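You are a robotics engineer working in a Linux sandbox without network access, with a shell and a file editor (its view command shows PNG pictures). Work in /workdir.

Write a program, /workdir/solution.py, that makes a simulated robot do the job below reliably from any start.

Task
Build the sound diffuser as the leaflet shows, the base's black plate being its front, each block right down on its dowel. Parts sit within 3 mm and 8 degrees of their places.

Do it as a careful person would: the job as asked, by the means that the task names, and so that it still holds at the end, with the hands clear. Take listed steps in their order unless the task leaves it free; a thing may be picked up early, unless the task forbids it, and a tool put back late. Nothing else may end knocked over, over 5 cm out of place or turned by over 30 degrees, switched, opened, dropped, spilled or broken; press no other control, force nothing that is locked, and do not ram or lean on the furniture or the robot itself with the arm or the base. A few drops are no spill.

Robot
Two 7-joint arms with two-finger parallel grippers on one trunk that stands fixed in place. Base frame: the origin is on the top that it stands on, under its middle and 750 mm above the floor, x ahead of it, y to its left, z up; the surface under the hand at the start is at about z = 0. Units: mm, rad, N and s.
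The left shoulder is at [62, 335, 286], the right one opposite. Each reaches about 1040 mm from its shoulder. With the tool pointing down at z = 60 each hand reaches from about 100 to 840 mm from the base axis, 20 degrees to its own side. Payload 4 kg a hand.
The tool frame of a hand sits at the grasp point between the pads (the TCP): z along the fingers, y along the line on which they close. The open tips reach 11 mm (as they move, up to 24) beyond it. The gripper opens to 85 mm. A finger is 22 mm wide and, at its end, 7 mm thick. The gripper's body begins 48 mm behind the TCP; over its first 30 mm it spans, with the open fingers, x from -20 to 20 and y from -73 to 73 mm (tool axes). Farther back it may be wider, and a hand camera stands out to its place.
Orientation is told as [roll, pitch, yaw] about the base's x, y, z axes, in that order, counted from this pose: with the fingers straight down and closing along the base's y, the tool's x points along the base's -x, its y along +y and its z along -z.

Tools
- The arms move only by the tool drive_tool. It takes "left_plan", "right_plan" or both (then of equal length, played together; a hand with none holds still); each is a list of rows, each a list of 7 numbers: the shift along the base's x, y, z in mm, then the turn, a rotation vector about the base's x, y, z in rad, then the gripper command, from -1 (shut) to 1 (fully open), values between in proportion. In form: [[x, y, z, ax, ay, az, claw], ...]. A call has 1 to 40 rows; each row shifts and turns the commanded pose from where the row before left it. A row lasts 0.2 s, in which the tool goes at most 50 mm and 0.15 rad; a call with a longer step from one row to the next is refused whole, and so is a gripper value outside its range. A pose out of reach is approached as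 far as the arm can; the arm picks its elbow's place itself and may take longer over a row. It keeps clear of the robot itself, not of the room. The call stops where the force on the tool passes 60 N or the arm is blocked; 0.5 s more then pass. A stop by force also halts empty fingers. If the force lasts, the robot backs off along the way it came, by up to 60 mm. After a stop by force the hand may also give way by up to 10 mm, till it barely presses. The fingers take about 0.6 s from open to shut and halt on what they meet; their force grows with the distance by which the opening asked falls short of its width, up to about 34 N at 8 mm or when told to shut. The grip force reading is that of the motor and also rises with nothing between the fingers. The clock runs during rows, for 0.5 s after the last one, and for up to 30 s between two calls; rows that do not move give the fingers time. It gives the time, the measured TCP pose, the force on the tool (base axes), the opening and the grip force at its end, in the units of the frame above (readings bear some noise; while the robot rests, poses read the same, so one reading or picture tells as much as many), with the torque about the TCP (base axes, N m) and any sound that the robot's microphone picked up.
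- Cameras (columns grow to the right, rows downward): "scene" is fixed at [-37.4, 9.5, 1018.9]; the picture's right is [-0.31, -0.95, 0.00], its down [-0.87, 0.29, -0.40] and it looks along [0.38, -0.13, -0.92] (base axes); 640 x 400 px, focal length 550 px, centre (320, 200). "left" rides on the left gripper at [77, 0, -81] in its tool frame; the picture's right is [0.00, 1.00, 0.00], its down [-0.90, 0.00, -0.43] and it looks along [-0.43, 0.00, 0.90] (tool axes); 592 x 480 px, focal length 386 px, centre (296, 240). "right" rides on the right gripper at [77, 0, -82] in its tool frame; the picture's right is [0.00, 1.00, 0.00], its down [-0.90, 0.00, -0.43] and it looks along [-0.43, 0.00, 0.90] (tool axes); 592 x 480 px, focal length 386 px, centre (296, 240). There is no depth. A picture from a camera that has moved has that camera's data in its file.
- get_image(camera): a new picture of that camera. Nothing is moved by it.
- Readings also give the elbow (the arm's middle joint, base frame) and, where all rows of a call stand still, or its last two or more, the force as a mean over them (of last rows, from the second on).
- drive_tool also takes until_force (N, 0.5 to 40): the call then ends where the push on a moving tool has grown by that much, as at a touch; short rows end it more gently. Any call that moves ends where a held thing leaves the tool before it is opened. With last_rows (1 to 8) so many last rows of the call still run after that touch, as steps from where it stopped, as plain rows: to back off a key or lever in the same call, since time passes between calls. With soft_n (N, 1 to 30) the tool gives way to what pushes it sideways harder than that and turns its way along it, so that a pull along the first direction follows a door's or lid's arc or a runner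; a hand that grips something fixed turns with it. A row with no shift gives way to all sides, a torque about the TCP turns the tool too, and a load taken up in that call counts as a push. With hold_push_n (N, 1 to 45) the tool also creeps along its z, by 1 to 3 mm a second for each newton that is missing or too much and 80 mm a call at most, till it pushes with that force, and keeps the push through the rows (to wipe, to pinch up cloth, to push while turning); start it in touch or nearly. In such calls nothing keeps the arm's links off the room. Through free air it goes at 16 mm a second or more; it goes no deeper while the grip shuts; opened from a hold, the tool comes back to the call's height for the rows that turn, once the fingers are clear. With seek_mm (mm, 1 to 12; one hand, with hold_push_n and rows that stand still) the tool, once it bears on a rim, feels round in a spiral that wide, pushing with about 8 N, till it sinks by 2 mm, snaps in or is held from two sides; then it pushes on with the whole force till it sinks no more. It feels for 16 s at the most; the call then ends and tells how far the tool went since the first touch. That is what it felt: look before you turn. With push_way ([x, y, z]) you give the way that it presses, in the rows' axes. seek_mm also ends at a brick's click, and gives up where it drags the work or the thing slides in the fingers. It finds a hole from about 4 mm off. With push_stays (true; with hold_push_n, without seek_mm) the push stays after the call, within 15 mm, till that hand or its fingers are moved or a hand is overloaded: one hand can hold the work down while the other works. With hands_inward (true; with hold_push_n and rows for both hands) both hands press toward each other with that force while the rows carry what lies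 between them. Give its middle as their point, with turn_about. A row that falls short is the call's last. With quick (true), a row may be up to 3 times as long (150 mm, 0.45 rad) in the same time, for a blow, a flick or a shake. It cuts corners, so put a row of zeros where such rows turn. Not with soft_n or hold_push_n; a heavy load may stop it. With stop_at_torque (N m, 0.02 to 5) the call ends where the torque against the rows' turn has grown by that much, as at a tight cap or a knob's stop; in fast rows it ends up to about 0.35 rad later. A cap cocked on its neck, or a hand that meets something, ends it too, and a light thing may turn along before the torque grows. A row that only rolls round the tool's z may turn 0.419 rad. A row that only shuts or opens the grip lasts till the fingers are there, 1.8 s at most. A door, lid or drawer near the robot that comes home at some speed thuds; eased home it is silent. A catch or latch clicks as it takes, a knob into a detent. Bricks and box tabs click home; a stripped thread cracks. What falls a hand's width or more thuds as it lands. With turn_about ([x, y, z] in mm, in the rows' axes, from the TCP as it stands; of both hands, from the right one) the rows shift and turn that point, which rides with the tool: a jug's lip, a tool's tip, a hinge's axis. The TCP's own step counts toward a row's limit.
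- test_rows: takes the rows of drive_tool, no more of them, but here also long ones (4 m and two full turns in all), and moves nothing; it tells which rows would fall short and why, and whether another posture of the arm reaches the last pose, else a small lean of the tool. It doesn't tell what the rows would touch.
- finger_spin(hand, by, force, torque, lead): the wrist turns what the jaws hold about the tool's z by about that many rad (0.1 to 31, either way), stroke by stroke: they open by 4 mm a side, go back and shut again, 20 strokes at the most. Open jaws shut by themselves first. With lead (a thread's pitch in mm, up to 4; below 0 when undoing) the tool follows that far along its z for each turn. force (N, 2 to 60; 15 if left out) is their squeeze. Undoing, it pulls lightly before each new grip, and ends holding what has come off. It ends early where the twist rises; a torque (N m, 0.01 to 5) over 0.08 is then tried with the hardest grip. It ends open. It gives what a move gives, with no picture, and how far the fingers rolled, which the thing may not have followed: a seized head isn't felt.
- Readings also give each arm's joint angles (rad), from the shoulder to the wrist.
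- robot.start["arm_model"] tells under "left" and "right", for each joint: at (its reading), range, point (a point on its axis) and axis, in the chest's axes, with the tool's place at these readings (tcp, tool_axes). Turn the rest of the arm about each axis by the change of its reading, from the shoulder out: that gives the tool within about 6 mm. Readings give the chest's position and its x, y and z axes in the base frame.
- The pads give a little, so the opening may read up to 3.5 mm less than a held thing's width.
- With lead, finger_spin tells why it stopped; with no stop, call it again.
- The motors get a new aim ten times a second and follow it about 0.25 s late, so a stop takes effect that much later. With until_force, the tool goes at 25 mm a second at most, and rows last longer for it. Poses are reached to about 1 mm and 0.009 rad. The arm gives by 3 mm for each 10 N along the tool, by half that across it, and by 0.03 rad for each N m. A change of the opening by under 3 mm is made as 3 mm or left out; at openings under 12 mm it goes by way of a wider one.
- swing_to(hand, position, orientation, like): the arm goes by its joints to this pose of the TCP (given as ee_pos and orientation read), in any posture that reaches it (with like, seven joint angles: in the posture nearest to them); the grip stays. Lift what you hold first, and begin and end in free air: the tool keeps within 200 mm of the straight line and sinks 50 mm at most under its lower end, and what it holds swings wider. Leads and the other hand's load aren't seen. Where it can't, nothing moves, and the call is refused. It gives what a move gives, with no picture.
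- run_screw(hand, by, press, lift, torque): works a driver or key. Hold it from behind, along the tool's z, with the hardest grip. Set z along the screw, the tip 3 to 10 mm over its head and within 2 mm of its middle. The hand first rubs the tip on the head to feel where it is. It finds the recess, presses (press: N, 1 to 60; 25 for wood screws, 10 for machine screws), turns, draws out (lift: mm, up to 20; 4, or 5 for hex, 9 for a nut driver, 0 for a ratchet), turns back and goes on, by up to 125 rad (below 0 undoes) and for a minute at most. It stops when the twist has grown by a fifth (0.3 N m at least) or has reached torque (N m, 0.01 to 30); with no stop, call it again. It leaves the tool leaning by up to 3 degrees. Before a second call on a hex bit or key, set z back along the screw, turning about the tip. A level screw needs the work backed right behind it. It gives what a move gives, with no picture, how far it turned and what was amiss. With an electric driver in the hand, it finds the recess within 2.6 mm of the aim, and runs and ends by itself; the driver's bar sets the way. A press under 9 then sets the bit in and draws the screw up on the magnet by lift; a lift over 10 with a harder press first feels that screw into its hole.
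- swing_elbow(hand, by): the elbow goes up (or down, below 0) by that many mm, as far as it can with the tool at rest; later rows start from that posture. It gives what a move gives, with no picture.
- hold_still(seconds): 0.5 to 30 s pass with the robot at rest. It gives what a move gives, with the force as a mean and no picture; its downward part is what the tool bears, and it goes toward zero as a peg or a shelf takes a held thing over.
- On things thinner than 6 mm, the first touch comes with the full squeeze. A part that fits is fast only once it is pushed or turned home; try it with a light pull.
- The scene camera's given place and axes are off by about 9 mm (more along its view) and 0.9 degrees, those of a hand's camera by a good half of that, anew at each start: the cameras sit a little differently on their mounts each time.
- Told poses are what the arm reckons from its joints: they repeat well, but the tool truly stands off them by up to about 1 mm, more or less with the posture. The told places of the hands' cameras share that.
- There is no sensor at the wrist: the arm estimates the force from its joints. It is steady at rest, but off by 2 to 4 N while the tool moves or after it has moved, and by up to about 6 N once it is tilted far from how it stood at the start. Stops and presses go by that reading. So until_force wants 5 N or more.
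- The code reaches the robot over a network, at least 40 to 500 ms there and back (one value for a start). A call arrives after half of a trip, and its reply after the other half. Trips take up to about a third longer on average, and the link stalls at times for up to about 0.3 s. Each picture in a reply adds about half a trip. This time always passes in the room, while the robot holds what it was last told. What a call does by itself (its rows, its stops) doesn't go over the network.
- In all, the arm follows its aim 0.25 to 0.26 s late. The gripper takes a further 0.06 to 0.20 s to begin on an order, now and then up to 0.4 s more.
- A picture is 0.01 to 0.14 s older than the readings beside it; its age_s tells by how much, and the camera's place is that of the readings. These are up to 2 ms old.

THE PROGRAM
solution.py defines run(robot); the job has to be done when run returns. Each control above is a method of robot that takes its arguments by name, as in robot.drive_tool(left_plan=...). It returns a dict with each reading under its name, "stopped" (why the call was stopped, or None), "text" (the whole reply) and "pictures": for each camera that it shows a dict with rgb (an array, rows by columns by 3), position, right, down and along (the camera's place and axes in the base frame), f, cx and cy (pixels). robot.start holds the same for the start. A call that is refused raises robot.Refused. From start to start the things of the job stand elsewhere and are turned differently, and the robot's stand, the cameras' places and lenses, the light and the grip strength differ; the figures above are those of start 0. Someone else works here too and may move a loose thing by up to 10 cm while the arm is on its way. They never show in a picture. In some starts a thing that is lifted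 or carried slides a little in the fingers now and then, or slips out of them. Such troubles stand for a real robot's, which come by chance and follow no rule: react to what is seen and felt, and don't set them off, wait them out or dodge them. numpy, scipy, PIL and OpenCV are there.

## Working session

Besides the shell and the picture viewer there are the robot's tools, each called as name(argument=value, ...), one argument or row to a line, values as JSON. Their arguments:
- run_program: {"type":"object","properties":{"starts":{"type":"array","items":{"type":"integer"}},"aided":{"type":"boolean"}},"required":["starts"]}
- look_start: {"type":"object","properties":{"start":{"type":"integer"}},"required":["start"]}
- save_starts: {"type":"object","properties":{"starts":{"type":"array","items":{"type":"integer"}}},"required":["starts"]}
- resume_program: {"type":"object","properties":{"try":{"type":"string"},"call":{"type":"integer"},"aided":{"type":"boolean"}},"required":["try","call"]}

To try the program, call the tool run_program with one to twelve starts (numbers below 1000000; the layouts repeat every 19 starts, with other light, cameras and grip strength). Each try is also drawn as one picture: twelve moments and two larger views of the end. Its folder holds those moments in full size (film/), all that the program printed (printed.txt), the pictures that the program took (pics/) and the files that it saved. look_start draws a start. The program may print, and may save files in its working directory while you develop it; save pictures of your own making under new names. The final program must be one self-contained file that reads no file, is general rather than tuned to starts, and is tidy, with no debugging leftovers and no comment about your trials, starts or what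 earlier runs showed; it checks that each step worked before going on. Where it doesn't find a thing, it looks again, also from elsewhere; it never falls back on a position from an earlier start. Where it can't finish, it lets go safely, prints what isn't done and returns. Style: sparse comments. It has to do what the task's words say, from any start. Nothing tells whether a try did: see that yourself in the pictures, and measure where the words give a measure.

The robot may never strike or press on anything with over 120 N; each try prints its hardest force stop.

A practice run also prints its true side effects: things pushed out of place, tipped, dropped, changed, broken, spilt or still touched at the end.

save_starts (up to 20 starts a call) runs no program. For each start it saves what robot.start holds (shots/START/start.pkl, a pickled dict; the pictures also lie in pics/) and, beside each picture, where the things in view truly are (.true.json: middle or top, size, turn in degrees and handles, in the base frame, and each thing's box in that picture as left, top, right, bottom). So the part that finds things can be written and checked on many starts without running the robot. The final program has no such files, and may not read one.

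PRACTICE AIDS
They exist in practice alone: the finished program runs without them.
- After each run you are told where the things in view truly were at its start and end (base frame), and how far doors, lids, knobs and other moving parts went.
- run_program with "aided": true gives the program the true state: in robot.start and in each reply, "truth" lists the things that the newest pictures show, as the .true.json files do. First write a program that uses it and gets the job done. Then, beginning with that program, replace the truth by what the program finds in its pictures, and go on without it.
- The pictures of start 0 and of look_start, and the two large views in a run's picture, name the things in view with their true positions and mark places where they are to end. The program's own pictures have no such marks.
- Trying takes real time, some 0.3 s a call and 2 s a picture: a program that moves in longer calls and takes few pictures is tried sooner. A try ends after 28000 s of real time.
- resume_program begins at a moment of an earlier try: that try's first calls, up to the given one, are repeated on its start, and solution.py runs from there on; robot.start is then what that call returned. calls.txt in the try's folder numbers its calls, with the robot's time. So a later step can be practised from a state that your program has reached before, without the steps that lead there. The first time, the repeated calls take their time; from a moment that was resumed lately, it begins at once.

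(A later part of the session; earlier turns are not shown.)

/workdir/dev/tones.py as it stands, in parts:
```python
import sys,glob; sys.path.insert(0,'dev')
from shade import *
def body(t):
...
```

```bash
cd /workdir && sed -i 's/^from shade import \*/from shade import *\nfrom shade import _C/' dev/tones.py && python3 dev/tones.py
```

```text
start0 l table [-0.08 -0.2   4.69] wh [0.16 0.07 0.48] ye [ 0.35 -0.65  0.13] wo [ 0.25 -0.14  0.54]
start0 r table [-0.12 -0.17  4.69] wh [0.17 0.06 0.57] ye [ 0.37 -0.66  0.39] wo [ 0.25 -0.15  0.48]
start1 l table [-0.08 -0.18  4.9 ] wh [0.16 0.06 0.49] ye [ 0.36 -0.76  0.2 ] wo [ 0.23 -0.12  0.54]
start1 r table [-0.12 -0.16  4.8 ] wh [0.16 0.06 0.58] ye [ 0.35 -0.6   0.42] wo [ 0.21 -0.14  0.51]
start2 l table [-0.11 -0.18  4.61] wh [0.17 0.07 0.53] ye [ 0.37 -0.81  0.21] wo [ 0.26 -0.13  0.56]
start2 r table [-0.07 -0.25  4.53] wh [0.17 0.07 0.57] ye [ 0.36 -0.68  0.41] wo [ 0.26 -0.14  0.53]
start3 l table [-0.13 -0.18  4.55] wh [0.18 0.07 0.53] ye [ 0.38 -0.87  0.37] wo [ 0.26 -0.13  0.55]
start3 r table [-0.08 -0.21  4.51] wh [0.17 0.08 0.69] ye [ 0.37 -0.7   0.45] wo [ 0.26 -0.14  0.56]
start4 l table [-0.07 -0.22  4.72] wh [0.16 0.07 0.58] ye [ 0.35 -0.69  0.14] wo [ 0.25 -0.14  0.57]
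start4 r table [-0.04 -0.21  4.61] wh [0.16 0.07 0.57] ye [ 0.36 -0.73  0.41] wo [ 0.25 -0.15  0.53]
start5 l table [-0.1  -0.21  4.96] wh [0.12 0.09 0.57] ye [ 0.34 -0.51  0.31] wo [ 0.22 -0.14  0.57]
start5 r table [-0.03 -0.27  4.47] wh [0.17 0.08 0.68] ye [ 0.37 -0.79  0.4 ] wo [ 0.26 -0.15  0.56]
start6 l table [-0.06 -0.27  4.68] wh [0.16 0.07 0.53] ye [ 0.37 -0.85  0.23] wo [ 0.25 -0.13  0.56]
start6 r table [-0.08 -0.23  4.71] wh [0.17 0.08 0.61] ye [ 0.36 -0.66  0.41] wo [ 0.26 -0.15  0.51]
start2 l table [-0.11 -0.18  4.61] wh [0.17 0.07 0.53] ye [ 0.37 -0.83  0.21] wo [ 0.26 -0.13  0.56]
start2 r table [-0.07 -0.25  4.6 ] wh [0.17 0.07 0.57] ye [ 0.36 -0.67  0.41] wo [ 0.26 -0.15  0.51]
start5 l table [-0.1  -0.21  4.97] wh [0.12 0.09 0.57] ye [ 0.34 -0.51  0.32] wo [ 0.2  -0.14  0.57]
start5 r table [-0.03 -0.27  4.54] wh [0.17 0.08 0.67] ye [ 0.37 -0.79  0.39] wo [ 0.25 -0.15  0.56]
start10 l table [-0.04 -0.24  4.61] wh [0.16 0.08 0.61] ye [ 0.31 -0.34  0.39] wo [ 0.25 -0.13  0.6 ]
start10 r table [-0.11 -0.21  4.65] wh [0.17 0.08 0.64] ye [ 0.36 -0.73  0.4 ] wo [ 0.25 -0.14  0.54]
start14 l table [ 0.02 -0.23  4.71] wh [0.07 0.07 0.53] ye [ 0.27 -1.    0.29] wo [ 0.15 -0.13  0.59]
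start14 r table [-0.08 -0.27  4.51] wh [0.17 0.09 0.66] ye [ 0.37 -0.73  0.41] wo [ 0.26 -0.13  0.55]
start17 l table [-0.02 -0.23  4.54] wh [0.17 0.07 0.6 ] ye [ 0.37 -0.89  0.34] wo [ 0.25 -0.13  0.59]
start17 r table [-0.1  -0.19  4.52] wh [0.17 0.07 0.58] ye [ 0.37 -0.66  0.46] wo [ 0.26 -0.14  0.56]
start22 l table [-0.12 -0.2   4.76] wh [0.17 0.06 0.54] ye [ 0.37 -0.83  0.38] wo [ 0.25 -0.13  0.56]
start22 r table [-0.12 -0.22  4.55] wh [0.17 0.08 0.66] ye [ 0.37 -0.71  0.42] wo [ 0.26 -0.13  0.55]
start25 l table [-0.1  -0.16  4.82] wh [0.16 0.06 0.52] ye [ 0.37 -0.79  0.2 ] wo [ 0.25 -0.13  0.52]
start25 r table [-0.06 -0.19  4.7 ] wh [0.16 0.06 0.62] ye [ 0.36 -0.62  0.38] wo [ 0.25 -0.15  0.53]
start5 l table [-0.1  -0.21  4.97] wh [0.12 0.09 0.57] ye [ 0.34 -0.51  0.31] wo [ 0.2  -0.14  0.58]
start5 r table [-0.03 -0.27  4.54] wh [0.17 0.08 0.68] ye [ 0.37 -0.78  0.4 ] wo [ 0.25 -0.15  0.56]
start7 l table [-0.09 -0.17  4.86] wh [0.16 0.06 0.58] ye [ 0.36 -0.64  0.26] wo [ 0.22 -0.14  0.56]
start7 r table [-0.16 -0.12  4.73] wh [0.16 0.05 0.58] ye [ 0.36 -0.68  0.4 ] wo [ 0.26 -0.15  0.53]
start8 l table [-0.08 -0.24  4.82] wh [0.17 0.07 0.56] ye [ 0.37 -0.84  0.23] wo [ 0.25 -0.13  0.58]
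start8 r table [-0.1  -0.26  4.69] wh [0.17 0.08 0.58] ye [ 0.36 -0.66  0.41] wo [ 0.26 -0.14  0.52]
```

```bash
cd /workdir && ls && ls dev && wc -l dev/p*.py && cat dev/mk.sh && cat dev/p1_vision.py
```

```text
dev
pics
runs
shots
solution.py
start0
a1.py
a2.py
ba0.py
col.py
exp_reach.py
geo.py
geo2.py
l_a.png
l_b.png
lib0.py
lib1.py
m_a.png
m_b.png
m_c.png
m_d.png
mk.sh
mont.py
p1_vision.py
p2_arms.py
p3_job.py
p4_dev.py
pics.py
shade.py
sum.py
t1.py
tones.py
tri.py
v.png
vis0.py
  549 dev/p1_vision.py
  237 dev/p2_arms.py
  494 dev/p3_job.py
   57 dev/p4_dev.py
   11 dev/pics.py
 1348 total
cd /workdir; cat dev/p1_vision.py dev/p2_arms.py dev/p3_job.py dev/p4_dev.py > solution.py; python3 -c "import solution"
"""Builds the sound diffuser: reads the leaflet, then sets each block down on its dowel."""
import collections
import functools
import itertools

import cv2
import numpy as np
from scipy.spatial.transform import Rotation

DEG = np.pi / 180
UP = np.array([0.0, 0.0, 1.0])
TOOL_DOWN = np.diag([-1.0, 1.0, -1.0])

# The parts, in mm. The base's x runs from its front to its back.
HEIGHTS = {"white": 32.0, "yellow": 56.0, "red": 80.0, "blue": 104.0}
SIDE, PITCH, ROWS, COLUMNS = 38.0, 40.0, 3, 4
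BASE_HALF = np.array([74.0, 94.0, 17.0])
FLOOR_Z, RIM_Z, DOWEL_Z, TRAY_Z = 28.0, 34.0, 42.0, 4.0
CELLS = list(itertools.product(range(ROWS), range(COLUMNS)))

RNG = np.random.default_rng(0)


class Trouble(Exception):
    pass


def note(*words):
    pass


# ---------------------------------------------------------------- geometry

def turn(vector):
    return Rotation.from_rotvec(vector).as_matrix()


def turn_of(matrix):
    return Rotation.from_matrix(matrix).as_rotvec()


def about_z(angle):
    return turn([0, 0, angle])


def norm(v):
    return np.linalg.norm(v, axis=-1)


def unit(v):
    return v / np.maximum(norm(v), 1e-9)[..., None]


def wrap(angle, period=2 * np.pi):
    return (angle + period / 2) % period - period / 2


def ray_hits(origin, target, half):
    """Whether lines from origin to target cross a box; both are in the box's own axes."""
    way = target - origin
    way = np.where(np.abs(way) < 1e-9, 1e-9, way)
    a, b = (-half - origin) / way, (half - origin) / way
    enter, leave = np.minimum(a, b).max(-1), np.maximum(a, b).min(-1)
    return (enter < leave) & (enter < 1) & (leave > 0)


def skin(half, step):
    """Points all over a box's surface."""
    axes = [np.linspace(-h, h, int(np.ceil(2 * h / step)) + 1) for h in half]
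    grid = np.stack(np.meshgrid(*axes), -1).reshape(-1, 3)
    return grid[(np.abs(grid) > np.asarray(half) - 1e-6).any(1)]


class Body:
    """A box with its middle p, axes R and half sizes."""

    def __init__(self, p, R, half, colour=None):
        self.p, self.R, self.half = np.array(p, float), np.array(R, float), np.array(half, float)
        self.colour = colour

    def at(self, p, R):
        return Body(p, R, self.half, self.colour)

    def world(self, points):
        return self.p + np.asarray(points) @ self.R.T

    def local(self, points):
        return (points - self.p) @ self.R

    def corners(self):
        return self.world(skin(self.half, 1e6))

    def distance(self, points):
        beyond = np.abs(self.local(points)) - self.half
        return norm(np.maximum(beyond, 0)) + np.minimum(beyond.max(-1), 0)

    @property
    def top(self):
        return self.p[2] + np.abs(self.R[2]) @ self.half

    @property
    def bottom(self):
        return 2 * self.p[2] - self.top

    @property
    def yaw(self):
        return np.arctan2(self.R[1, 0], self.R[0, 0])

    @property
    def lean(self):
        return np.arccos(min(1.0, abs(self.R[2, 2])))


def block_half(colour):
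    return np.array([SIDE, SIDE, HEIGHTS[colour]]) / 2


def seat(base, cell, colour):
    """The block as it sits on its dowel. Row 0 is the back one, column 0 the left one."""
    x, y = (1 - cell[0]) * PITCH, (1.5 - cell[1]) * PITCH
    z = FLOOR_Z + HEIGHTS[colour] / 2 - BASE_HALF[2]
    return Body(base.world([x, y, z]), base.R, block_half(colour), colour)


def tip_reach(width):
    """How far the finger tips stand beyond the TCP at this opening."""
    return np.sqrt(57.0 ** 2 - (width / 2 - 5.9) ** 2) - 32.7


def finger_parts(width):
    """Boxes (low corner, high corner) round both fingers, in the tool's axes."""
    tip, w = tip_reach(width), width / 2
    one = [((-11, w, tip - 38), (11, w + 8, tip)),
           ((-13, w + 6, tip - 50), (13, w + 15, tip - 19)),
           ((-20, w - 6, tip - 58), (20, w + 24, tip - 43)),
           ((-20, 0, -100), (20, max(63, w + 31), tip - 57))]
    return [(np.multiply(lo, (1, s, 1)), np.multiply(hi, (1, s, 1))) for lo, hi in one for s in (-1, 1)]


def bodies_of(parts, p, R):
    return [Body(p + R @ (np.add(lo, hi) / 2), R, np.abs(np.subtract(hi, lo)) / 2) for lo, hi in parts]


# ---------------------------------------------------------------- pictures

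class Lens:
    """What is known of one hand camera: how it sits off its told place, and how the table looks to it."""

    def __init__(self):
        self.mount = np.zeros(6)
        self.table = None


def rise(value, low, high):
    return np.clip((value - low) / (high - low), 0, 1)


class View:
    def __init__(self, picture, lens, tool, width):
        rgb = picture["rgb"].astype(np.float32)
        self.sharp = np.sqrt(cv2.GaussianBlur(rgb, (0, 0), 0.7) + 12) * 22
        self.size = np.array(rgb.shape[1::-1])
        self.f, self.centre = picture["f"], np.array([picture["cx"], picture["cy"]]) - 0.5
        self.told_p = np.array(picture["position"], float)
        axes = np.array([picture["right"], picture["down"], picture["along"]]).T
        self.told_R = Rotation.from_matrix(axes).as_matrix()
        self.lens, self.tool = lens, tool
        self.fingers = bodies_of(finger_parts(width), *tool)
        self.free = ~self.cover(self.fingers, 2.0)
        self.sort_colours(np.log(cv2.GaussianBlur(rgb, (0, 0), 1.2) + 4))

    def sort_colours(self, log):
        """Rates each pixel for each colour, against the table's colour so that the cast drops out."""
        tone = np.dstack([log[..., 0] - log[..., 1], log[..., 2] - log[..., 1], log[..., 1]])
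        some = tone[::4, ::4][self.free[::4, ::4]]
        table = np.median(some, 0) if self.lens.table is None else self.lens.table
        for _ in range(3):
            near = norm(some[:, :2] - table[:2]) < 0.06
            if near.mean() > 0.04:
                table = np.median(some[near], 0)
        if self.lens.table is None:
            self.lens.table = table
        self.tone = (tone - table).astype(np.float32)
        r, b, light = self.tone.transpose(2, 0, 1)
        red = rise(r + 0.45 * b, 0.3, 0.42) * rise(r, 0.36, 0.48)
        warm = rise(r, 0.07, 0.13) * (1 - red)
        yellow = rise(-b - 0.15 * np.maximum(0.3 - light, 0), 0.26, 0.38)
        pale = rise(b - 0.3 * r, -0.11, -0.05)
        grey = rise(b - r, -0.06, 0.0) * rise(-light, -0.35, -0.1)
        self.shade = {
            "red": red,
            "blue": rise(b - r, 0.2, 0.32) * rise(b, 0.18, 0.28),
            "yellow": warm * yellow * rise(r, 0.18, 0.26),
            "wood": warm * (1 - yellow) * (1 - pale) * rise(light, -0.9, -0.6),
            "white": warm * pale * (1 - grey) * rise(light, -0.8, -0.5) * rise(-r, -0.36, -0.28),
        }

    @property
    def p(self):
        return self.told_p + self.told_R @ self.lens.mount[:3]

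    @property
    def R(self):
        return self.told_R @ turn(self.lens.mount[3:])

    def project(self, points):
        q = (points - self.p) @ self.R
        return self.centre + self.f * q[..., :2] / np.maximum(q[..., 2:], 1.0)

    def on_level(self, pixels, z):
        ray = np.c_[(pixels - self.centre) / self.f, np.ones(len(pixels))] @ self.R.T
        return self.p + ray * ((z - self.p[2]) / np.minimum(ray[:, 2], -0.05))[:, None]

    def cover(self, bodies, grow=0.0):
        mask = np.zeros(self.size[::-1], np.uint8)
        for body in bodies:
            outline = np.clip(self.project(body.world(skin(body.half + grow, 1e6))), -5000, 5000)
            cv2.fillConvexPoly(mask, cv2.convexHull(np.round(outline).astype(np.int32)), 1)
        return mask > 0

    def sees(self, points, others=(), grow=1.0):
        pixels = self.project(points)
        seen = ((pixels > 3) & (pixels < self.size - 4)).all(-1)
        for body in [*self.fingers, *others]:
            seen &= ~ray_hits(body.local(self.p), body.local(points), body.half + grow)
        return seen


def sample(image, pixels):
    rows = pixels.astype(np.float32).reshape(len(pixels), -1, 2)
    return cv2.remap(image, rows, None, cv2.INTER_LINEAR).reshape(pixels.shape[:-1] + image.shape[2:])


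# ---------------------------------------------------------------- rough poses from colours

def colour_maps(view, colour, others):
    """Evidence from -1 to 1 that a pixel lies within, and outside, a thing of this colour."""
    mine = view.shade[colour]
    blocks = sum(view.shade[c] for c in HEIGHTS if c not in (colour, "white"))
    blocks = blocks + view.shade["white"] * view.cover([o for o in others if o.colour == "white"], 2)
    known = view.free & ~view.cover([o for o in others if o.colour == colour], 1.5)
    within = np.minimum(2 * mine - 1 + blocks, 1) * known
    outside = (1 - 2 * mine) * known
    return [cv2.GaussianBlur(m.astype(np.float32), (0, 0), 1.5) for m in (within, outside)]


def colour_search(views, body, p, R, spread, others, axes=np.eye(3), rounds=5):
    """Improves a crowd of poses until the box's outline matches the colour; spread is along axes."""
    maps = [colour_maps(view, body.colour, others) for view in views]
    step = body.half.min() * 1.3 if body.colour != "wood" else 35
    inner = skin(body.half - 2.5, step)
    outer = skin(body.half + 2.5, step * 0.8)
    outer = outer[(np.abs(outer) > body.half + 2.4).sum(1) > 1]
    for k in range(rounds + 1):
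        score = np.zeros(len(p))
        Rt = R.transpose(0, 2, 1)
        inner_points, outer_points = p[:, None] + inner @ Rt, p[:, None] + outer @ Rt
        for view, (within, outside) in zip(views, maps):
            ring = ~ray_hits((view.p - p)[:, None] @ R, outer, body.half + 1)
            clear = (sample(outside, view.project(outer_points)) * ring).sum(1) / np.maximum(ring.sum(1), 1)
            filled = sample(within, view.project(inner_points)).mean(1)
            score += np.where(filled > 0, filled * (1 + clear) / 2, filled)
        best = np.argsort(-score)[:12]
        if k == rounds:
            return body.at(p[best[0]], R[best[0]]), score[best[0]]
        parents = np.repeat(best, 25)
        nudge = RNG.normal(size=(len(parents), 6)) * spread * 0.6 ** k
        nudge[::25] = 0
        p, R = p[parents] + nudge[:, :3] @ axes.T, turn(nudge[:, 3:] @ axes.T) @ R[parents]


def search_near(views, body, spread, others, axes=np.eye(3)):
    nudge = RNG.normal(size=(900, 6)) * spread * RNG.uniform(0.1, 1.3, (900, 1))
    p, R = body.p + nudge[:, :3] @ axes.T, turn(nudge[:, 3:] @ axes.T) @ body.R
    return colour_search(views, body, p, R, spread * 0.3, others, axes)[0]


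# ---------------------------------------------------------------- exact poses from edges

def edge_points(start, end, face_a, face_b, depth_a, depth_b):
    """Rows of: point, direction, the normals of both faces that meet there, and their depths."""
    start, end = np.array(start, float), np.array(end, float)
    count = max(1, int(norm(end - start) / 4.5) - 1)
    return [np.r_[start + (end - start) * (i + 1) / (count + 1), unit(end - start), face_a, face_b, depth_a, depth_b]
            for i in range(count)]


def block_edges(half):
    rows, eye = [], np.eye(3)
    for along, a, b in ((0, 1, 2), (1, 2, 0), (2, 0, 1)):
        for sa, sb in itertools.product((-1, 1), repeat=2):
            middle = (eye[a] * sa + eye[b] * sb) * (half - 0.15)
            rows += edge_points(middle - eye[along] * half, middle + eye[along] * half,
                                eye[a] * sa, eye[b] * sb, 2 * half[b], 2 * half[a])
    return np.array(rows)


def base_edges():
    x, y, z = BASE_HALF
    ix, iy, plate = x - 11.7, y - 11.7, 45.0
    rows = edge_points((x, -y, z), (x, y, z), UP, (1, 0, 0), 12, 34)
    rows += edge_points((ix, -iy, z), (ix, iy, z), UP, (-1, 0, 0), 12, 6)
    rows += edge_points((-x - 1.6, -plate, z + 1), (-x - 1.6, plate, z + 1), UP, (-1, 0, 0), 12, 30)
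    rows += edge_points((-x + 10.8, -plate, z + 1), (-x + 10.8, plate, z + 1), UP, (1, 0, 0), 12, 1)
    for s in (-1, 1):
        rows += edge_points((-x, s * y, z), (x, s * y, z), UP, (0, s, 0), 12, 34)
        rows += edge_points((-ix, s * iy, z), (ix, s * iy, z), UP, (0, -s, 0), 12, 6)
        rows += edge_points((-x, s * plate, z), (-x, s * y, z), UP, (-1, 0, 0), 12, 34)
        rows += edge_points((-ix, s * plate, z), (-ix, s * iy, z), UP, (1, 0, 0), 12, 6)
    return np.array(rows)


EDGES = {"wood": base_edges(), **{colour: block_edges(block_half(colour)) for colour in HEIGHTS}}


class Marks:
    """Where one view shows a body's edges, looked for within reach (mm) of where they are expected."""

    def __init__(self, view, body, others, reach):
        edges = EDGES[body.colour]
        eye = body.local(view.p) - edges[:, :3]
        scale = view.f / norm(eye)
        widths = np.stack([(unit(eye) * edges[:, 6 + 3 * i:9 + 3 * i]).sum(1) * edges[:, 12 + i] for i in (0, 1)]) * scale
        keep = (widths.max(0) > 1) & view.sees(body.world(edges[:, :3]), others, 1.5)
        self.view, self.points = view, edges[keep, :3]
        self.weight = np.where(((widths > 0.3) & (widths < 4)).any(0), 0.25, 1.0)[keep]
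        self.pixels, self.normal, self.strength = np.zeros((0, 2)), np.zeros((0, 2)), np.zeros(0)
        if keep.any():
            self.look(body, edges[keep, 3:6], np.maximum(reach * scale[keep], 1.5))

    def look(self, body, direction, reach):
        pixels = self.view.project(body.world(self.points))
        along = unit(self.view.project(body.world(self.points + direction)) - pixels)
        self.normal = along[:, ::-1] * [1, -1]
        steps = np.arange(-np.ceil(reach.max()) - 2, np.ceil(reach.max()) + 2.1, 0.5)
        grid = (pixels[:, None, None] + steps[:, None, None] * self.normal[:, None, None]
                + np.linspace(-3, 3, 5)[:, None] * along[:, None, None])
        profile = sample(self.view.sharp, np.clip(grid, 0, self.view.size - 1)).mean(2)
        slope, steps = norm(profile[:, 3:] - profile[:, :-3]) / 1.5, (steps[3:] + steps[:-3]) / 2
        before, here, after = slope[:, :-2], slope[:, 1:-1], slope[:, 2:]
        off = steps[1:-1] / reach[:, None]
        merit = np.sqrt(here) * np.exp(-0.6 * off ** 2) * ((here >= before) & (here > after) & (np.abs(off) < 1.2))
        pick = np.arange(len(pixels)), merit.argmax(1)
        shift = 0.25 * (before - after)[pick] / np.minimum((before - 2 * here + after)[pick], -1e-6)
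        self.pixels = pixels + (steps[1:-1][pick[1]] + np.clip(shift, -0.25, 0.25))[:, None] * self.normal
        self.strength = here[pick] * (merit[pick] > 0)

    def misses(self, body):
        return ((self.pixels - self.view.project(body.world(self.points))) * self.normal).sum(1)


def solve(marks, body, start, spread, axes, tolerance, lens=None):
    """Robust least squares for the body's pose, held near start by spread; with a lens, for its mount too."""
    mount_spread = np.array([4, 4, 7, 0.008, 0.008, 0.008]) if lens else np.full(6, 1e-9)
    spread = np.r_[np.maximum(spread, 1e-9), mount_spread]
    for _ in range(5):
        rows, misses, weights = [], [], []
        for m in marks:
            view, points = m.view, body.world(m.points)
            q = (points - view.p) @ view.R
            slope = np.c_[m.normal, -(m.normal * q[:, :2]).sum(1) / q[:, 2]] * view.f / q[:, 2:]
            pull = slope @ view.R.T
            rows.append(np.c_[pull @ axes, np.cross(points - body.p, pull) @ axes, -slope, np.cross(slope, q)])
            misses.append(m.misses(body))
            weights.append(m.weight * rise(m.strength, 1.0, 6.0) / (1 + (misses[-1] / tolerance) ** 2) ** 2)
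        rows, misses, weights = np.vstack(rows) * spread, np.concatenate(misses), np.concatenate(weights)
        gone = np.r_[(body.p - start.p) @ axes, turn_of(body.R @ start.R.T) @ axes, lens.mount if lens else np.zeros(6)]
        weighted = rows.T * weights
        step = np.linalg.solve(weighted @ rows + np.eye(12), weighted @ misses - gone / spread) * spread
        body = body.at(body.p + axes @ step[:3], turn(axes @ step[3:6]) @ body.R)
        if lens:
            lens.mount += step[6:]
    return body


def edge_fit(views, body, spread, others, axes=np.eye(3), reach=3.0):
    """The body's pose fitted to its edges, and the share of them that the pictures bear out."""
    start = body
    for k, tolerance in enumerate((6.0, 3.0, 1.8, 1.2)):
        marks = [Marks(view, body, others, reach * 0.6 ** k) for view in views]
        body = solve(marks, body, start, spread, axes, tolerance)
    met = np.concatenate([(np.abs(m.misses(body)) < 1.2) & (m.strength > 2.0) for m in marks])
    weight = np.concatenate([m.weight for m in marks])
    return body, (met * weight).sum() / max(weight.sum(), 12), marks


def colour_share(views, body, others):
    """The share of the body's visible surface that shows its colour."""
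    points = skin(body.half, 6.0)
    points = points[(np.abs(points) > body.half - 1).sum(1) == 1]
    normals = np.sign(points) * (np.abs(points) > body.half - 1)
    found = total = 0.0
    for view in views:
        facing = np.maximum((unit(body.local(view.p) - points) * normals).sum(1), 0) * view.sees(body.world(points), others)
        found += facing @ sample(view.shade[body.colour], view.project(body.world(points))[None])[0]
        total += facing.sum()
    return found / max(total, 5.0)


def spread_of(shift=0.0, height=0.0, lean=0.0, yaw=0.0):
    return np.array([shift, shift, height, lean * DEG, lean * DEG, yaw * DEG])


# ---------------------------------------------------------------- finding things

def patches(view, colour, others, least):
    """Pixels of each patch of this colour that no known thing explains; least is an area in mm2."""
    mask = (view.shade[colour] > 0.5) & view.free & ~view.cover([o for o in others if o.colour == colour], 3)
    mask = cv2.morphologyEx(mask.astype(np.uint8), cv2.MORPH_OPEN, np.ones((5, 5), np.uint8))
    count, labels, stats, middles = cv2.connectedComponentsWithStats(mask)
    for i in 1 + np.argsort(norm(middles[1:] - view.centre)):
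        middle = view.on_level(middles[i:i + 1], 40)[0]
        area = stats[i, cv2.CC_STAT_AREA] * (((middle - view.p) @ view.R[:, 2]) / view.f) ** 2
        if area > least and 40 < middle[0] < 720 and abs(middle[1]) < 640:
            yield np.argwhere(labels == i)[:, ::-1], area


def find_base(view, others=()):
    """The base as one view shows it, with the marks of its edges."""
    for pixels, _ in sorted(patches(view, "wood", [], 1200), key=lambda patch: -patch[1])[:3]:
        p = view.on_level(pixels[RNG.integers(len(pixels), size=1500)], RIM_Z)
        p += (p.mean(0) - p) * RNG.uniform(0, 1, (len(p), 1)) + RNG.normal(size=p.shape) * [15, 15, 0]
        p[:, 2] = BASE_HALF[2]
        R = turn(RNG.uniform(0, np.pi, (len(p), 1)) * UP)
        shape = Body(p[0], R[0], BASE_HALF, "wood")
        rough, _ = colour_search([view], shape, p, R, spread_of(10, 5, 0, 8), others, rounds=6)
        plates = [rough.world([[s * 69, y, BASE_HALF[2]] for y in range(-36, 37, 8)]) for s in (-1, 1)]
        dark = [(sample(view.tone, view.project(q)[None])[0, :, 2] < -0.4) & view.sees(q) for q in plates]
        if max(dark[0].mean(), dark[1].mean()) < 0.4:
            continue
        if dark[1].mean() > dark[0].mean():
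            rough.R = about_z(np.pi) @ rough.R
        base, support, marks = edge_fit([view], rough, spread_of(5, 6, 0.7, 3), others, reach=5)
        if support > 0.65 and len(marks[0].points) > 60:
            return base, marks[0]
    return None


def borne_out(views, body, spread, others, axes=np.eye(3), reach=3.0):
    """The body refitted, and how well edges and colour agree with it, from 0 to 1."""
    body, support, _ = edge_fit(views, body, spread, others, axes, reach)
    return body, support * min(1.0, colour_share(views, body, others) / 0.55)


def resting_poses(view, pixels, shape, supports, upright):
    """A crowd of poses in which a block could rest behind these pixels."""
    count = 500 if upright else 4000
    tipped = RNG.choice([0, np.pi / 2], count) + RNG.normal(size=count) * RNG.choice([0, 0, 0.5], count)
    rolled = RNG.uniform(0, np.pi / 2, count) * RNG.choice([0, 0, 0, 1], count)
    R = turn(RNG.uniform(0, 2 * np.pi, (count, 1)) * UP)
    if not upright:
        R = R @ turn(tipped[:, None] * [1, 0, 0]) @ turn(rolled[:, None] * UP)
    spots = pixels[RNG.integers(len(pixels), size=count)].astype(float)
    spots += (pixels.mean(0) - spots) * RNG.uniform(0, 0 if upright else 1, (count, 1))
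    return view.on_level(spots, RNG.choice(supports, count) + np.abs(R[:, 2]) @ shape.half), R


def settled(views, block, spread, others):
    """The best edge fit of a block; one that is nearly a cube is tried all three ways round."""
    ways = [np.eye(3)] + ([np.roll(np.eye(3), k, 1) for k in (1, 2)] if abs(2 * block.half[2] - SIDE) < 10 else [])
    fits = [borne_out(views, block.at(block.p, block.R @ way), spread, others, reach=4) for way in ways]
    return max(fits, key=lambda fit: fit[1])


def find_blocks(views, colour, others, wanted, upright):
    """Up to so many blocks of this colour, apart from the known things."""
    found, shape = [], Body(np.zeros(3), np.eye(3), block_half(colour), colour)
    rough, fine = (spread_of(4, 1, 0, 12), spread_of(3, 1, 0.3, 6)) if upright else (spread_of(5, 5, 10, 12), spread_of(3, 3, 4, 5))
    for view in views:
        tried = []
        while len(found) < wanted:
            known = [*others, *found]
            fresh = [pixels for pixels, area in patches(view, colour, known, 750 if upright else 450)
                     if area < 30000 and not any(np.array_equal(pixels[0], t) for t in tried)]
            if not fresh:
                break
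            place = view.on_level(fresh[0].mean(0)[None], 40)[0]
            supports = [TRAY_Z] if upright else [0, TRAY_Z, *(max(o.top, DOWEL_Z) for o in known if o.distance(place) < 45)]
            p, R = resting_poses(view, fresh[0], shape, supports, upright)
            near = [v for v in views if v.sees(p[:40]).mean() > 0.5] or [view]
            block, score = colour_search(near, shape, p, R, rough, known, rounds=5 if upright else 8)
            block, merit = settled(near, block, fine, known) if score > 0.3 else (block, 0)
            note("  candidate", upright, block, score, merit, len(near))
            if merit > 0.7 and -6 < block.bottom < (11 if upright else 140):
                found.append(block)
            else:
                tried.append(fresh[0][0])
    return found


def hole_side(views, block, others):
    """Which end of the block's own z has the hole: 1 or -1, or 0 where no picture shows an end well enough."""
    angles = np.linspace(0, 2 * np.pi, 16, endpoint=False)
    circle = np.c_[np.cos(angles), np.sin(angles)]
    best, side = 0.45, 0
    for view, end in itertools.product(views, (1, -1)):
        inner, outer = (block.world(np.c_[spots, np.full(len(spots), end * block.half[2])])
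                        for spots in (np.vstack([circle * r for r in (1, 2, 3)]), circle * 10))
        line = view.p - inner.mean(0)
        quality = end * unit(line) @ block.R[:, 2] * view.f / norm(line)
        if quality > best and view.sees(outer, others).all():
            light = [sample(view.tone, view.project(points)[None])[0, :, 2] for points in (inner, outer)]
            best, side = quality, end if np.percentile(light[0], 30) < np.median(light[1]) - 0.25 else -end
            note("  hole", end, quality, np.percentile(light[0], 30) - np.median(light[1]))
    return side


def read_leaflet(view):
    """The colour of each cell in the leaflet's picture from above, or None."""
    r, b, _ = view.tone.transpose(2, 0, 1)
    ink = ((r > 0.14) & (r - b > 0.42) | (view.shade["blue"] > 0.5)) & view.free
    ink = cv2.morphologyEx(ink.astype(np.uint8), cv2.MORPH_CLOSE, np.ones((3, 3), np.uint8))
    x, y = BASE_HALF[:2]
    frame = np.float32([[x, y], [x, -y], [-x, -y], [-x, y]])
    patch = np.stack(np.meshgrid(*[np.linspace(-11, 11, 6)] * 2), -1).reshape(-1, 2)
    for contour in cv2.findContours(ink, cv2.RETR_EXTERNAL, cv2.CHAIN_APPROX_NONE)[0]:
        hull = cv2.convexHull(contour)
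        if cv2.contourArea(hull) < 3000 or len(hull) < 5:
            continue
        quad = cv2.approxPolyN(hull, 4).reshape(4, 2).astype(np.float32)
        if cv2.contourArea(hull) < 0.94 * cv2.contourArea(quad):
            continue
        if cv2.contourArea(quad, oriented=True) < 0:
            quad = quad[::-1]
        for k in range(4):
            warp = cv2.getPerspectiveTransform(frame, np.roll(quad, k, 0))

            def tones(points):
                return sample(view.tone, cv2.perspectiveTransform(np.float32(points)[None], warp))[0]

            plate = [np.median(tones([[s * 69, v] for v in range(-35, 36, 7)])[:, 2]) for s in (-1, 1)]
            if plate[0] > plate[1] - 0.6:
                continue
            cells = {cell: tones(patch + [(1 - cell[0]) * PITCH, (1.5 - cell[1]) * PITCH]) for cell in CELLS}
            if max(np.std(t, 0).max() for t in cells.values()) > 0.12:
                continue
            plan = {cell: printed_colour(*np.median(t, 0)[:2]) for cell, t in cells.items()}
            if all(list(plan.values()).count(colour) == len(CELLS) // len(HEIGHTS) for colour in HEIGHTS):
                return plan
    return None


def printed_colour(r, b):
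    if b - r > 0.22:
        return "blue"
    if r + 0.45 * b > 0.45:
        return "red"
    return "yellow" if b < -0.4 else "white"
```

```bash
cd /workdir && cat dev/p2_arms.py && cat dev/p4_dev.py
```

```text
# ---------------------------------------------------------------- the arms

UPPER_ARM, FOREARM, WRIST = 420.8, 314.4, 310.0
HAND_PARTS = [((-40, -40, -300), (40, 40, -70)), ((40, -15, -117), (98, 15, -73)),
              ((-62, -20, -112), (-35, 20, -73)), ((30, -47, -177), (82, 47, -138))]
MAST = Body([0, 0, 65], np.eye(3), [80, 35, 65])
PARKING = np.array([355.0, 485.0, 325.0])
OPEN, READY, NARROW, SHUT = 85.0, 58.0, 46.0, 0.0


def pose_at(p, yaw, tilt=0.0):
    """A tool pose. At yaw 0 the camera is on the robot's side; tilt leans the tool about its closing line."""
    return np.array(p, float), about_z(yaw) @ turn([0, tilt, 0]) @ TOOL_DOWN


def heading(R):
    return np.arctan2(-R[0, 1], R[1, 1])


def slant(pose):
    return np.arccos(np.clip(-pose[1][2, 2], -1, 1))


def at_height(pose, z):
    return np.array([pose[0][0], pose[0][1], z]), pose[1]


def raised(pose, by):
    return pose[0] + by * UP, pose[1]


def held_as(block, tool):
    """The block in the tool's axes."""
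    return block.at((block.p - tool[0]) @ tool[1], tool[1].T @ block.R)


def carried(held, tool):
    return held.at(tool[0] + tool[1] @ held.p, tool[1] @ held.R)


def tool_for(held, block):
    """The tool pose that brings a held block to this pose."""
    R = block.R @ held.R.T
    return block.p - R @ held.p, R


@functools.lru_cache(None)
def hand_skin(width):
    parts = bodies_of(finger_parts(width) + HAND_PARTS, np.zeros(3), np.eye(3))
    return np.vstack([part.world(skin(part.half, 5.0 if part.p[2] > -40 else 14.0)) for part in parts])


def clearance(tool, width, things, floor=0.0):
    """The least distance from the hand to the floor and to these things."""
    points = tool[0] + hand_skin(width) @ tool[1].T
    least = points[:, 2].min() - floor
    for thing in [*things, MAST]:
        near = points[points[:, 2] < thing.top + 12]
        if len(near) and norm(thing.p - tool[0]) < 220 + norm(thing.half):
            least = min(least, thing.distance(near).min())
    return least


def headroom(poses, shape, things, margin):
    """The TCP height from which on a shape (points in the tool's axes) passes over everything along the poses."""
    points = np.vstack([p * [1, 1, 0] + shape @ R.T for p, R in poses])
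    need = RIM_Z / 2 - points[:, 2].min()
    for thing in [*things, MAST]:
        flat = about_z(thing.yaw)[:, :2]
        over = (np.abs((points - thing.p) @ flat) < np.abs(flat.T @ thing.R) @ thing.half + margin).all(1)
        if over.any():
            need = max(need, max(thing.top, DOWEL_Z) - points[over, 2].min())
    return need


class Link:
    """The robot with its latest readings."""

    def __init__(self, robot):
        self.robot, self.readings = robot, dict(robot.start)

    def call(self, name, **arguments):
        try:
            reply = getattr(self.robot, name)(**arguments)
        except self.robot.Refused as refusal:
            raise Trouble(f"{name} was refused: {refusal}") from refusal
        self.readings.update(reply)
        return reply


class Arm:
    """One arm. Its aim is the commanded pose, from which the rows are counted."""

    def __init__(self, link, name):
        self.link, self.name = link, name
        self.side = 1 if name == "left" else -1
        self.shoulder = np.array([60.0, 330.0 * self.side, 286.0])
        self.lens = Lens()
        self.aim, self.opening = self.pose, OPEN
        self.held, self.parked = None, False

    def reading(self, what):
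        return np.array(self.link.readings[f"{self.name}_{what}"], float)

    @property
    def pose(self):
        return self.reading("ee_pos"), Rotation.from_euler("xyz", self.reading("orientation")).as_matrix() @ TOOL_DOWN

    @property
    def width(self):
        return float(self.reading("gripper_width"))

    def easy_yaw(self, pose):
        """The yaw at which the last joint stands in the middle of its range."""
        line = pose[0] - WRIST * pose[1][:, 2] - self.shoulder
        return np.pi + np.arctan2(line[1], line[0])

    def twist(self, pose):
        return wrap(heading(pose[1]) - self.easy_yaw(pose))

    def reaches(self, pose, spare=0.0):
        """Whether the arm takes this pose with its elbow up, its joints off their limits and clear of the other arm."""
        p, R = pose
        wrist = p - WRIST * R[:, 2]
        line = wrist - self.shoulder
        span = norm(line)
        if not 258 < span < 718 or norm(line[:2]) < 170 or abs(self.twist(pose)) > 135 * DEG:
            return False
        other = np.array([self.shoulder[:2], PARKING[:2] * [1, self.side]]) * [1, -1]
        if norm(wrist[:2] - other).min() < 135 + spare or norm((p + R @ [90, 0, -120])[:2] - other).min() < 100 + spare:
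            return False
        if wrist[0] > 300 + 0.55 * wrist[2] or wrist[0] < 120 or abs(wrist[1]) > 520:
            return False
        way = line / span
        along = (UPPER_ARM ** 2 - FOREARM ** 2 + span ** 2) / (2 * span)
        forearm = unit(line - along * way - np.sqrt(UPPER_ARM ** 2 - along ** 2) * unit(UP - way * way[2]))
        bend = np.cross(forearm, R[:, 2])
        return 0.25 < np.arccos(forearm @ R[:, 2]) < 1.9 and unit(bend) @ unit(np.cross(UP, way)) > 0.3

    def path(self, goals, step, turn_step=0.14):
        """Poses from the aim through the goals, turning the way that keeps the last joint in its range."""
        poses = [self.aim]
        guess = self.easy_yaw(self.aim) - self.side * self.reading("joint angles")[6]
        yaw = guess + wrap(heading(self.aim[1]) - guess)
        for p, R in goals:
            start, start_R = poses[-1]
            easy = self.easy_yaw((p, R))
            next_yaw = yaw + wrap(heading(R) - yaw)
            if abs(next_yaw - yaw) > 0.3 or abs(next_yaw - easy) > 160 * DEG:
                next_yaw = easy + wrap(heading(R) - easy)
            lean = about_z(-yaw) @ start_R
            swing = turn_of(about_z(-next_yaw) @ R @ lean.T)
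            count = int(np.ceil(max(norm(p - start) / step, (abs(next_yaw - yaw) + norm(swing)) / turn_step, 1)))
            for s in np.arange(1, count + 1) / count:
                poses.append((start + (p - start) * s, about_z(yaw + (next_yaw - yaw) * s) @ turn(swing * s) @ lean))
            yaw = next_yaw
        return poses

    def plan(self, poses):
        claw = float(np.interp(self.opening, [SHUT, OPEN], [-1, 1]))
        rows = [[*(b[0] - a[0]).tolist(), *turn_of(b[1] @ a[1].T).tolist(), claw] for a, b in zip(poses, poses[1:])]
        return {f"{self.name}_plan": rows}

    def can_go(self, *goals):
        poses = self.path(goals, 150, 0.6)[:41]
        return not any("fall short" in key for key in self.link.call("test_rows", **self.plan(poses)))

    def drive(self, poses, **options):
        self.parked = False
        stopped = self.link.call("drive_tool", **self.plan(poses), **options)["stopped"]
        if self.held and self.width < SIDE - 5:
            self.aim, self.held = self.pose, None
            raise Trouble("a block slipped out of the fingers")
        return stopped

    def go(self, *goals, step=45.0):
        poses = self.path(goals, step)
        for i in range(0, len(poses) - 1, 40):
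            part = poses[i:i + 41]
            stopped = self.drive(part)
            p, R = self.pose
            if stopped or norm(p - part[-1][0]) > 8 or norm(turn_of(R @ part[-1][1].T)) > 0.06:
                self.back_off(part)
                raise Trouble(f"the {self.name} arm stopped: {stopped or 'it fell short'}")
            self.aim = part[-1]

    def back_off(self, poses):
        """Returns a little along the way on which the arm was stopped."""
        p, R = self.aim = self.pose
        got = np.argmin([norm(q - p) + 200 * norm(turn_of(Q @ R.T)) for q, Q in poses])
        self.drive(self.path([poses[max(0, got - 3)]], 30.0)[:41])
        self.aim = self.pose

    def touch(self, point, force=7.0):
        """Goes gently and straight to a point; tells whether it met something on the way."""
        start, R = self.aim
        way = unit(point - start)
        stopped = self.drive(self.path([(point, R)], 5.0 + norm(point - start) / 40), until_force=force)
        self.aim = (start + way * ((self.pose[0] - start) @ way) if stopped else point), R
        return bool(stopped)

    def feel_in(self):
        """Presses down and feels round for the hole."""
        self.drive([self.aim] * 4, hold_push_n=10.0, seek_mm=4.0, push_way=[0, 0, -1])
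        self.aim = self.pose

    def grip(self, opening):
        self.opening, self.held = opening, None
        self.drive([self.aim] * 2)

    def look(self):
        picture = self.link.call("get_image", camera=self.name)["pictures"][self.name]
        return View(picture, self.lens, self.pose, self.width)


def grasps(block, tilts, tight):
    """Tool poses that pinch the block across its width, each with a cost."""
    end = block.half[2] - SIDE / 2
    upright = block.lean < 45 * DEG
    places = [end * np.sign(block.R[2, 2])] if upright else [0.0] if end < 5 else [end, 0.0, -end]
    for closing in (*block.R.T[:2], *-block.R.T[:2]):
        if abs(closing[2]) > 0.6:
            continue
        for tilt, along, aside in itertools.product(tilts, places, (0, -6, 6) if tight else (0,)):
            z = turn(closing * tilt * DEG) @ downward(closing)
            R = np.c_[np.cross(closing, z), closing, z]
            for back in (0, 5) if tight else (0,):
                reach = tip_reach(SIDE) + 7 * abs(np.sin(tilt * DEG)) + back
                cost = abs(tilt) / 4 + abs(aside) / 2 + back / 2 + (along != end) / 2
                yield cost, (block.world([0, 0, along]) + aside * R[:, 0] - reach * z, R)


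def downward(closing):
    """The steepest way down between pads that close along this line."""
    return unit(closing * closing[2] - UP)


# ---- dev tail
import pickle, traceback
np.set_printoptions(precision=2, suppress=True, linewidth=200)
_LOG, _TXT, _ST = [], [], {"truth": []}


def _fmt(w):
    if isinstance(w, Body):
        s = f"<{w.colour} {np.round(w.p, 1)} yaw {w.yaw / DEG:.1f} lean {w.lean / DEG:.1f}"
        name = "diffuser base" if w.colour == "wood" else f"{w.colour} block"
        T = [t for t in _ST["truth"] if t["name"] == name]
        if T:
            p = w.world([-0.8, 0, 4]) if w.colour == "wood" else w.p
            t = min(T, key=lambda t: norm(p - t["centre"]))
            s += f" err {np.round(p - t['centre'], 1)} {wrap(w.yaw / DEG - t['yaw'], 90):.1f} t{t['tilt']}"
        return s + ">"
    if isinstance(w, (float, np.floating)):
        return f"{w:.2f}"
    if isinstance(w, list):
        return "[" + " ".join(map(_fmt, w)) + "]"
    return str(w)


def note(*words):
    _TXT.append(f"[{len(_LOG)}] " + " ".join(map(_fmt, words)))


class _Rec:
    def __init__(self, robot):
        self._r, self.start, self.Refused = robot, robot.start, robot.Refused

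    def __getattr__(self, name):
        def f(**k):
            r = getattr(self._r, name)(**k)
            _LOG.append((name, k, r))
            if name == "get_image" and r.get("truth"):
                _ST["truth"] = r["truth"]
            if r.get("stopped") and "as much as was asked" not in r["stopped"]:
                note("STOP", name, r["stopped"], [r.get(h + "_ee_pos") for h in ("left", "right") if h + "_plan" in k], r.get("sound", ""))
            return r
        return f


_run = run


def run(robot):
    try:
        _run(_Rec(robot))
    except Exception:
        note("CRASH", traceback.format_exc())
        print(traceback.format_exc()[-600:])
    finally:
        open("notes.txt", "w").write("\n".join(_TXT) + "\n")
        pickle.dump((robot.start, _LOG), open("log.pkl", "wb"))
```

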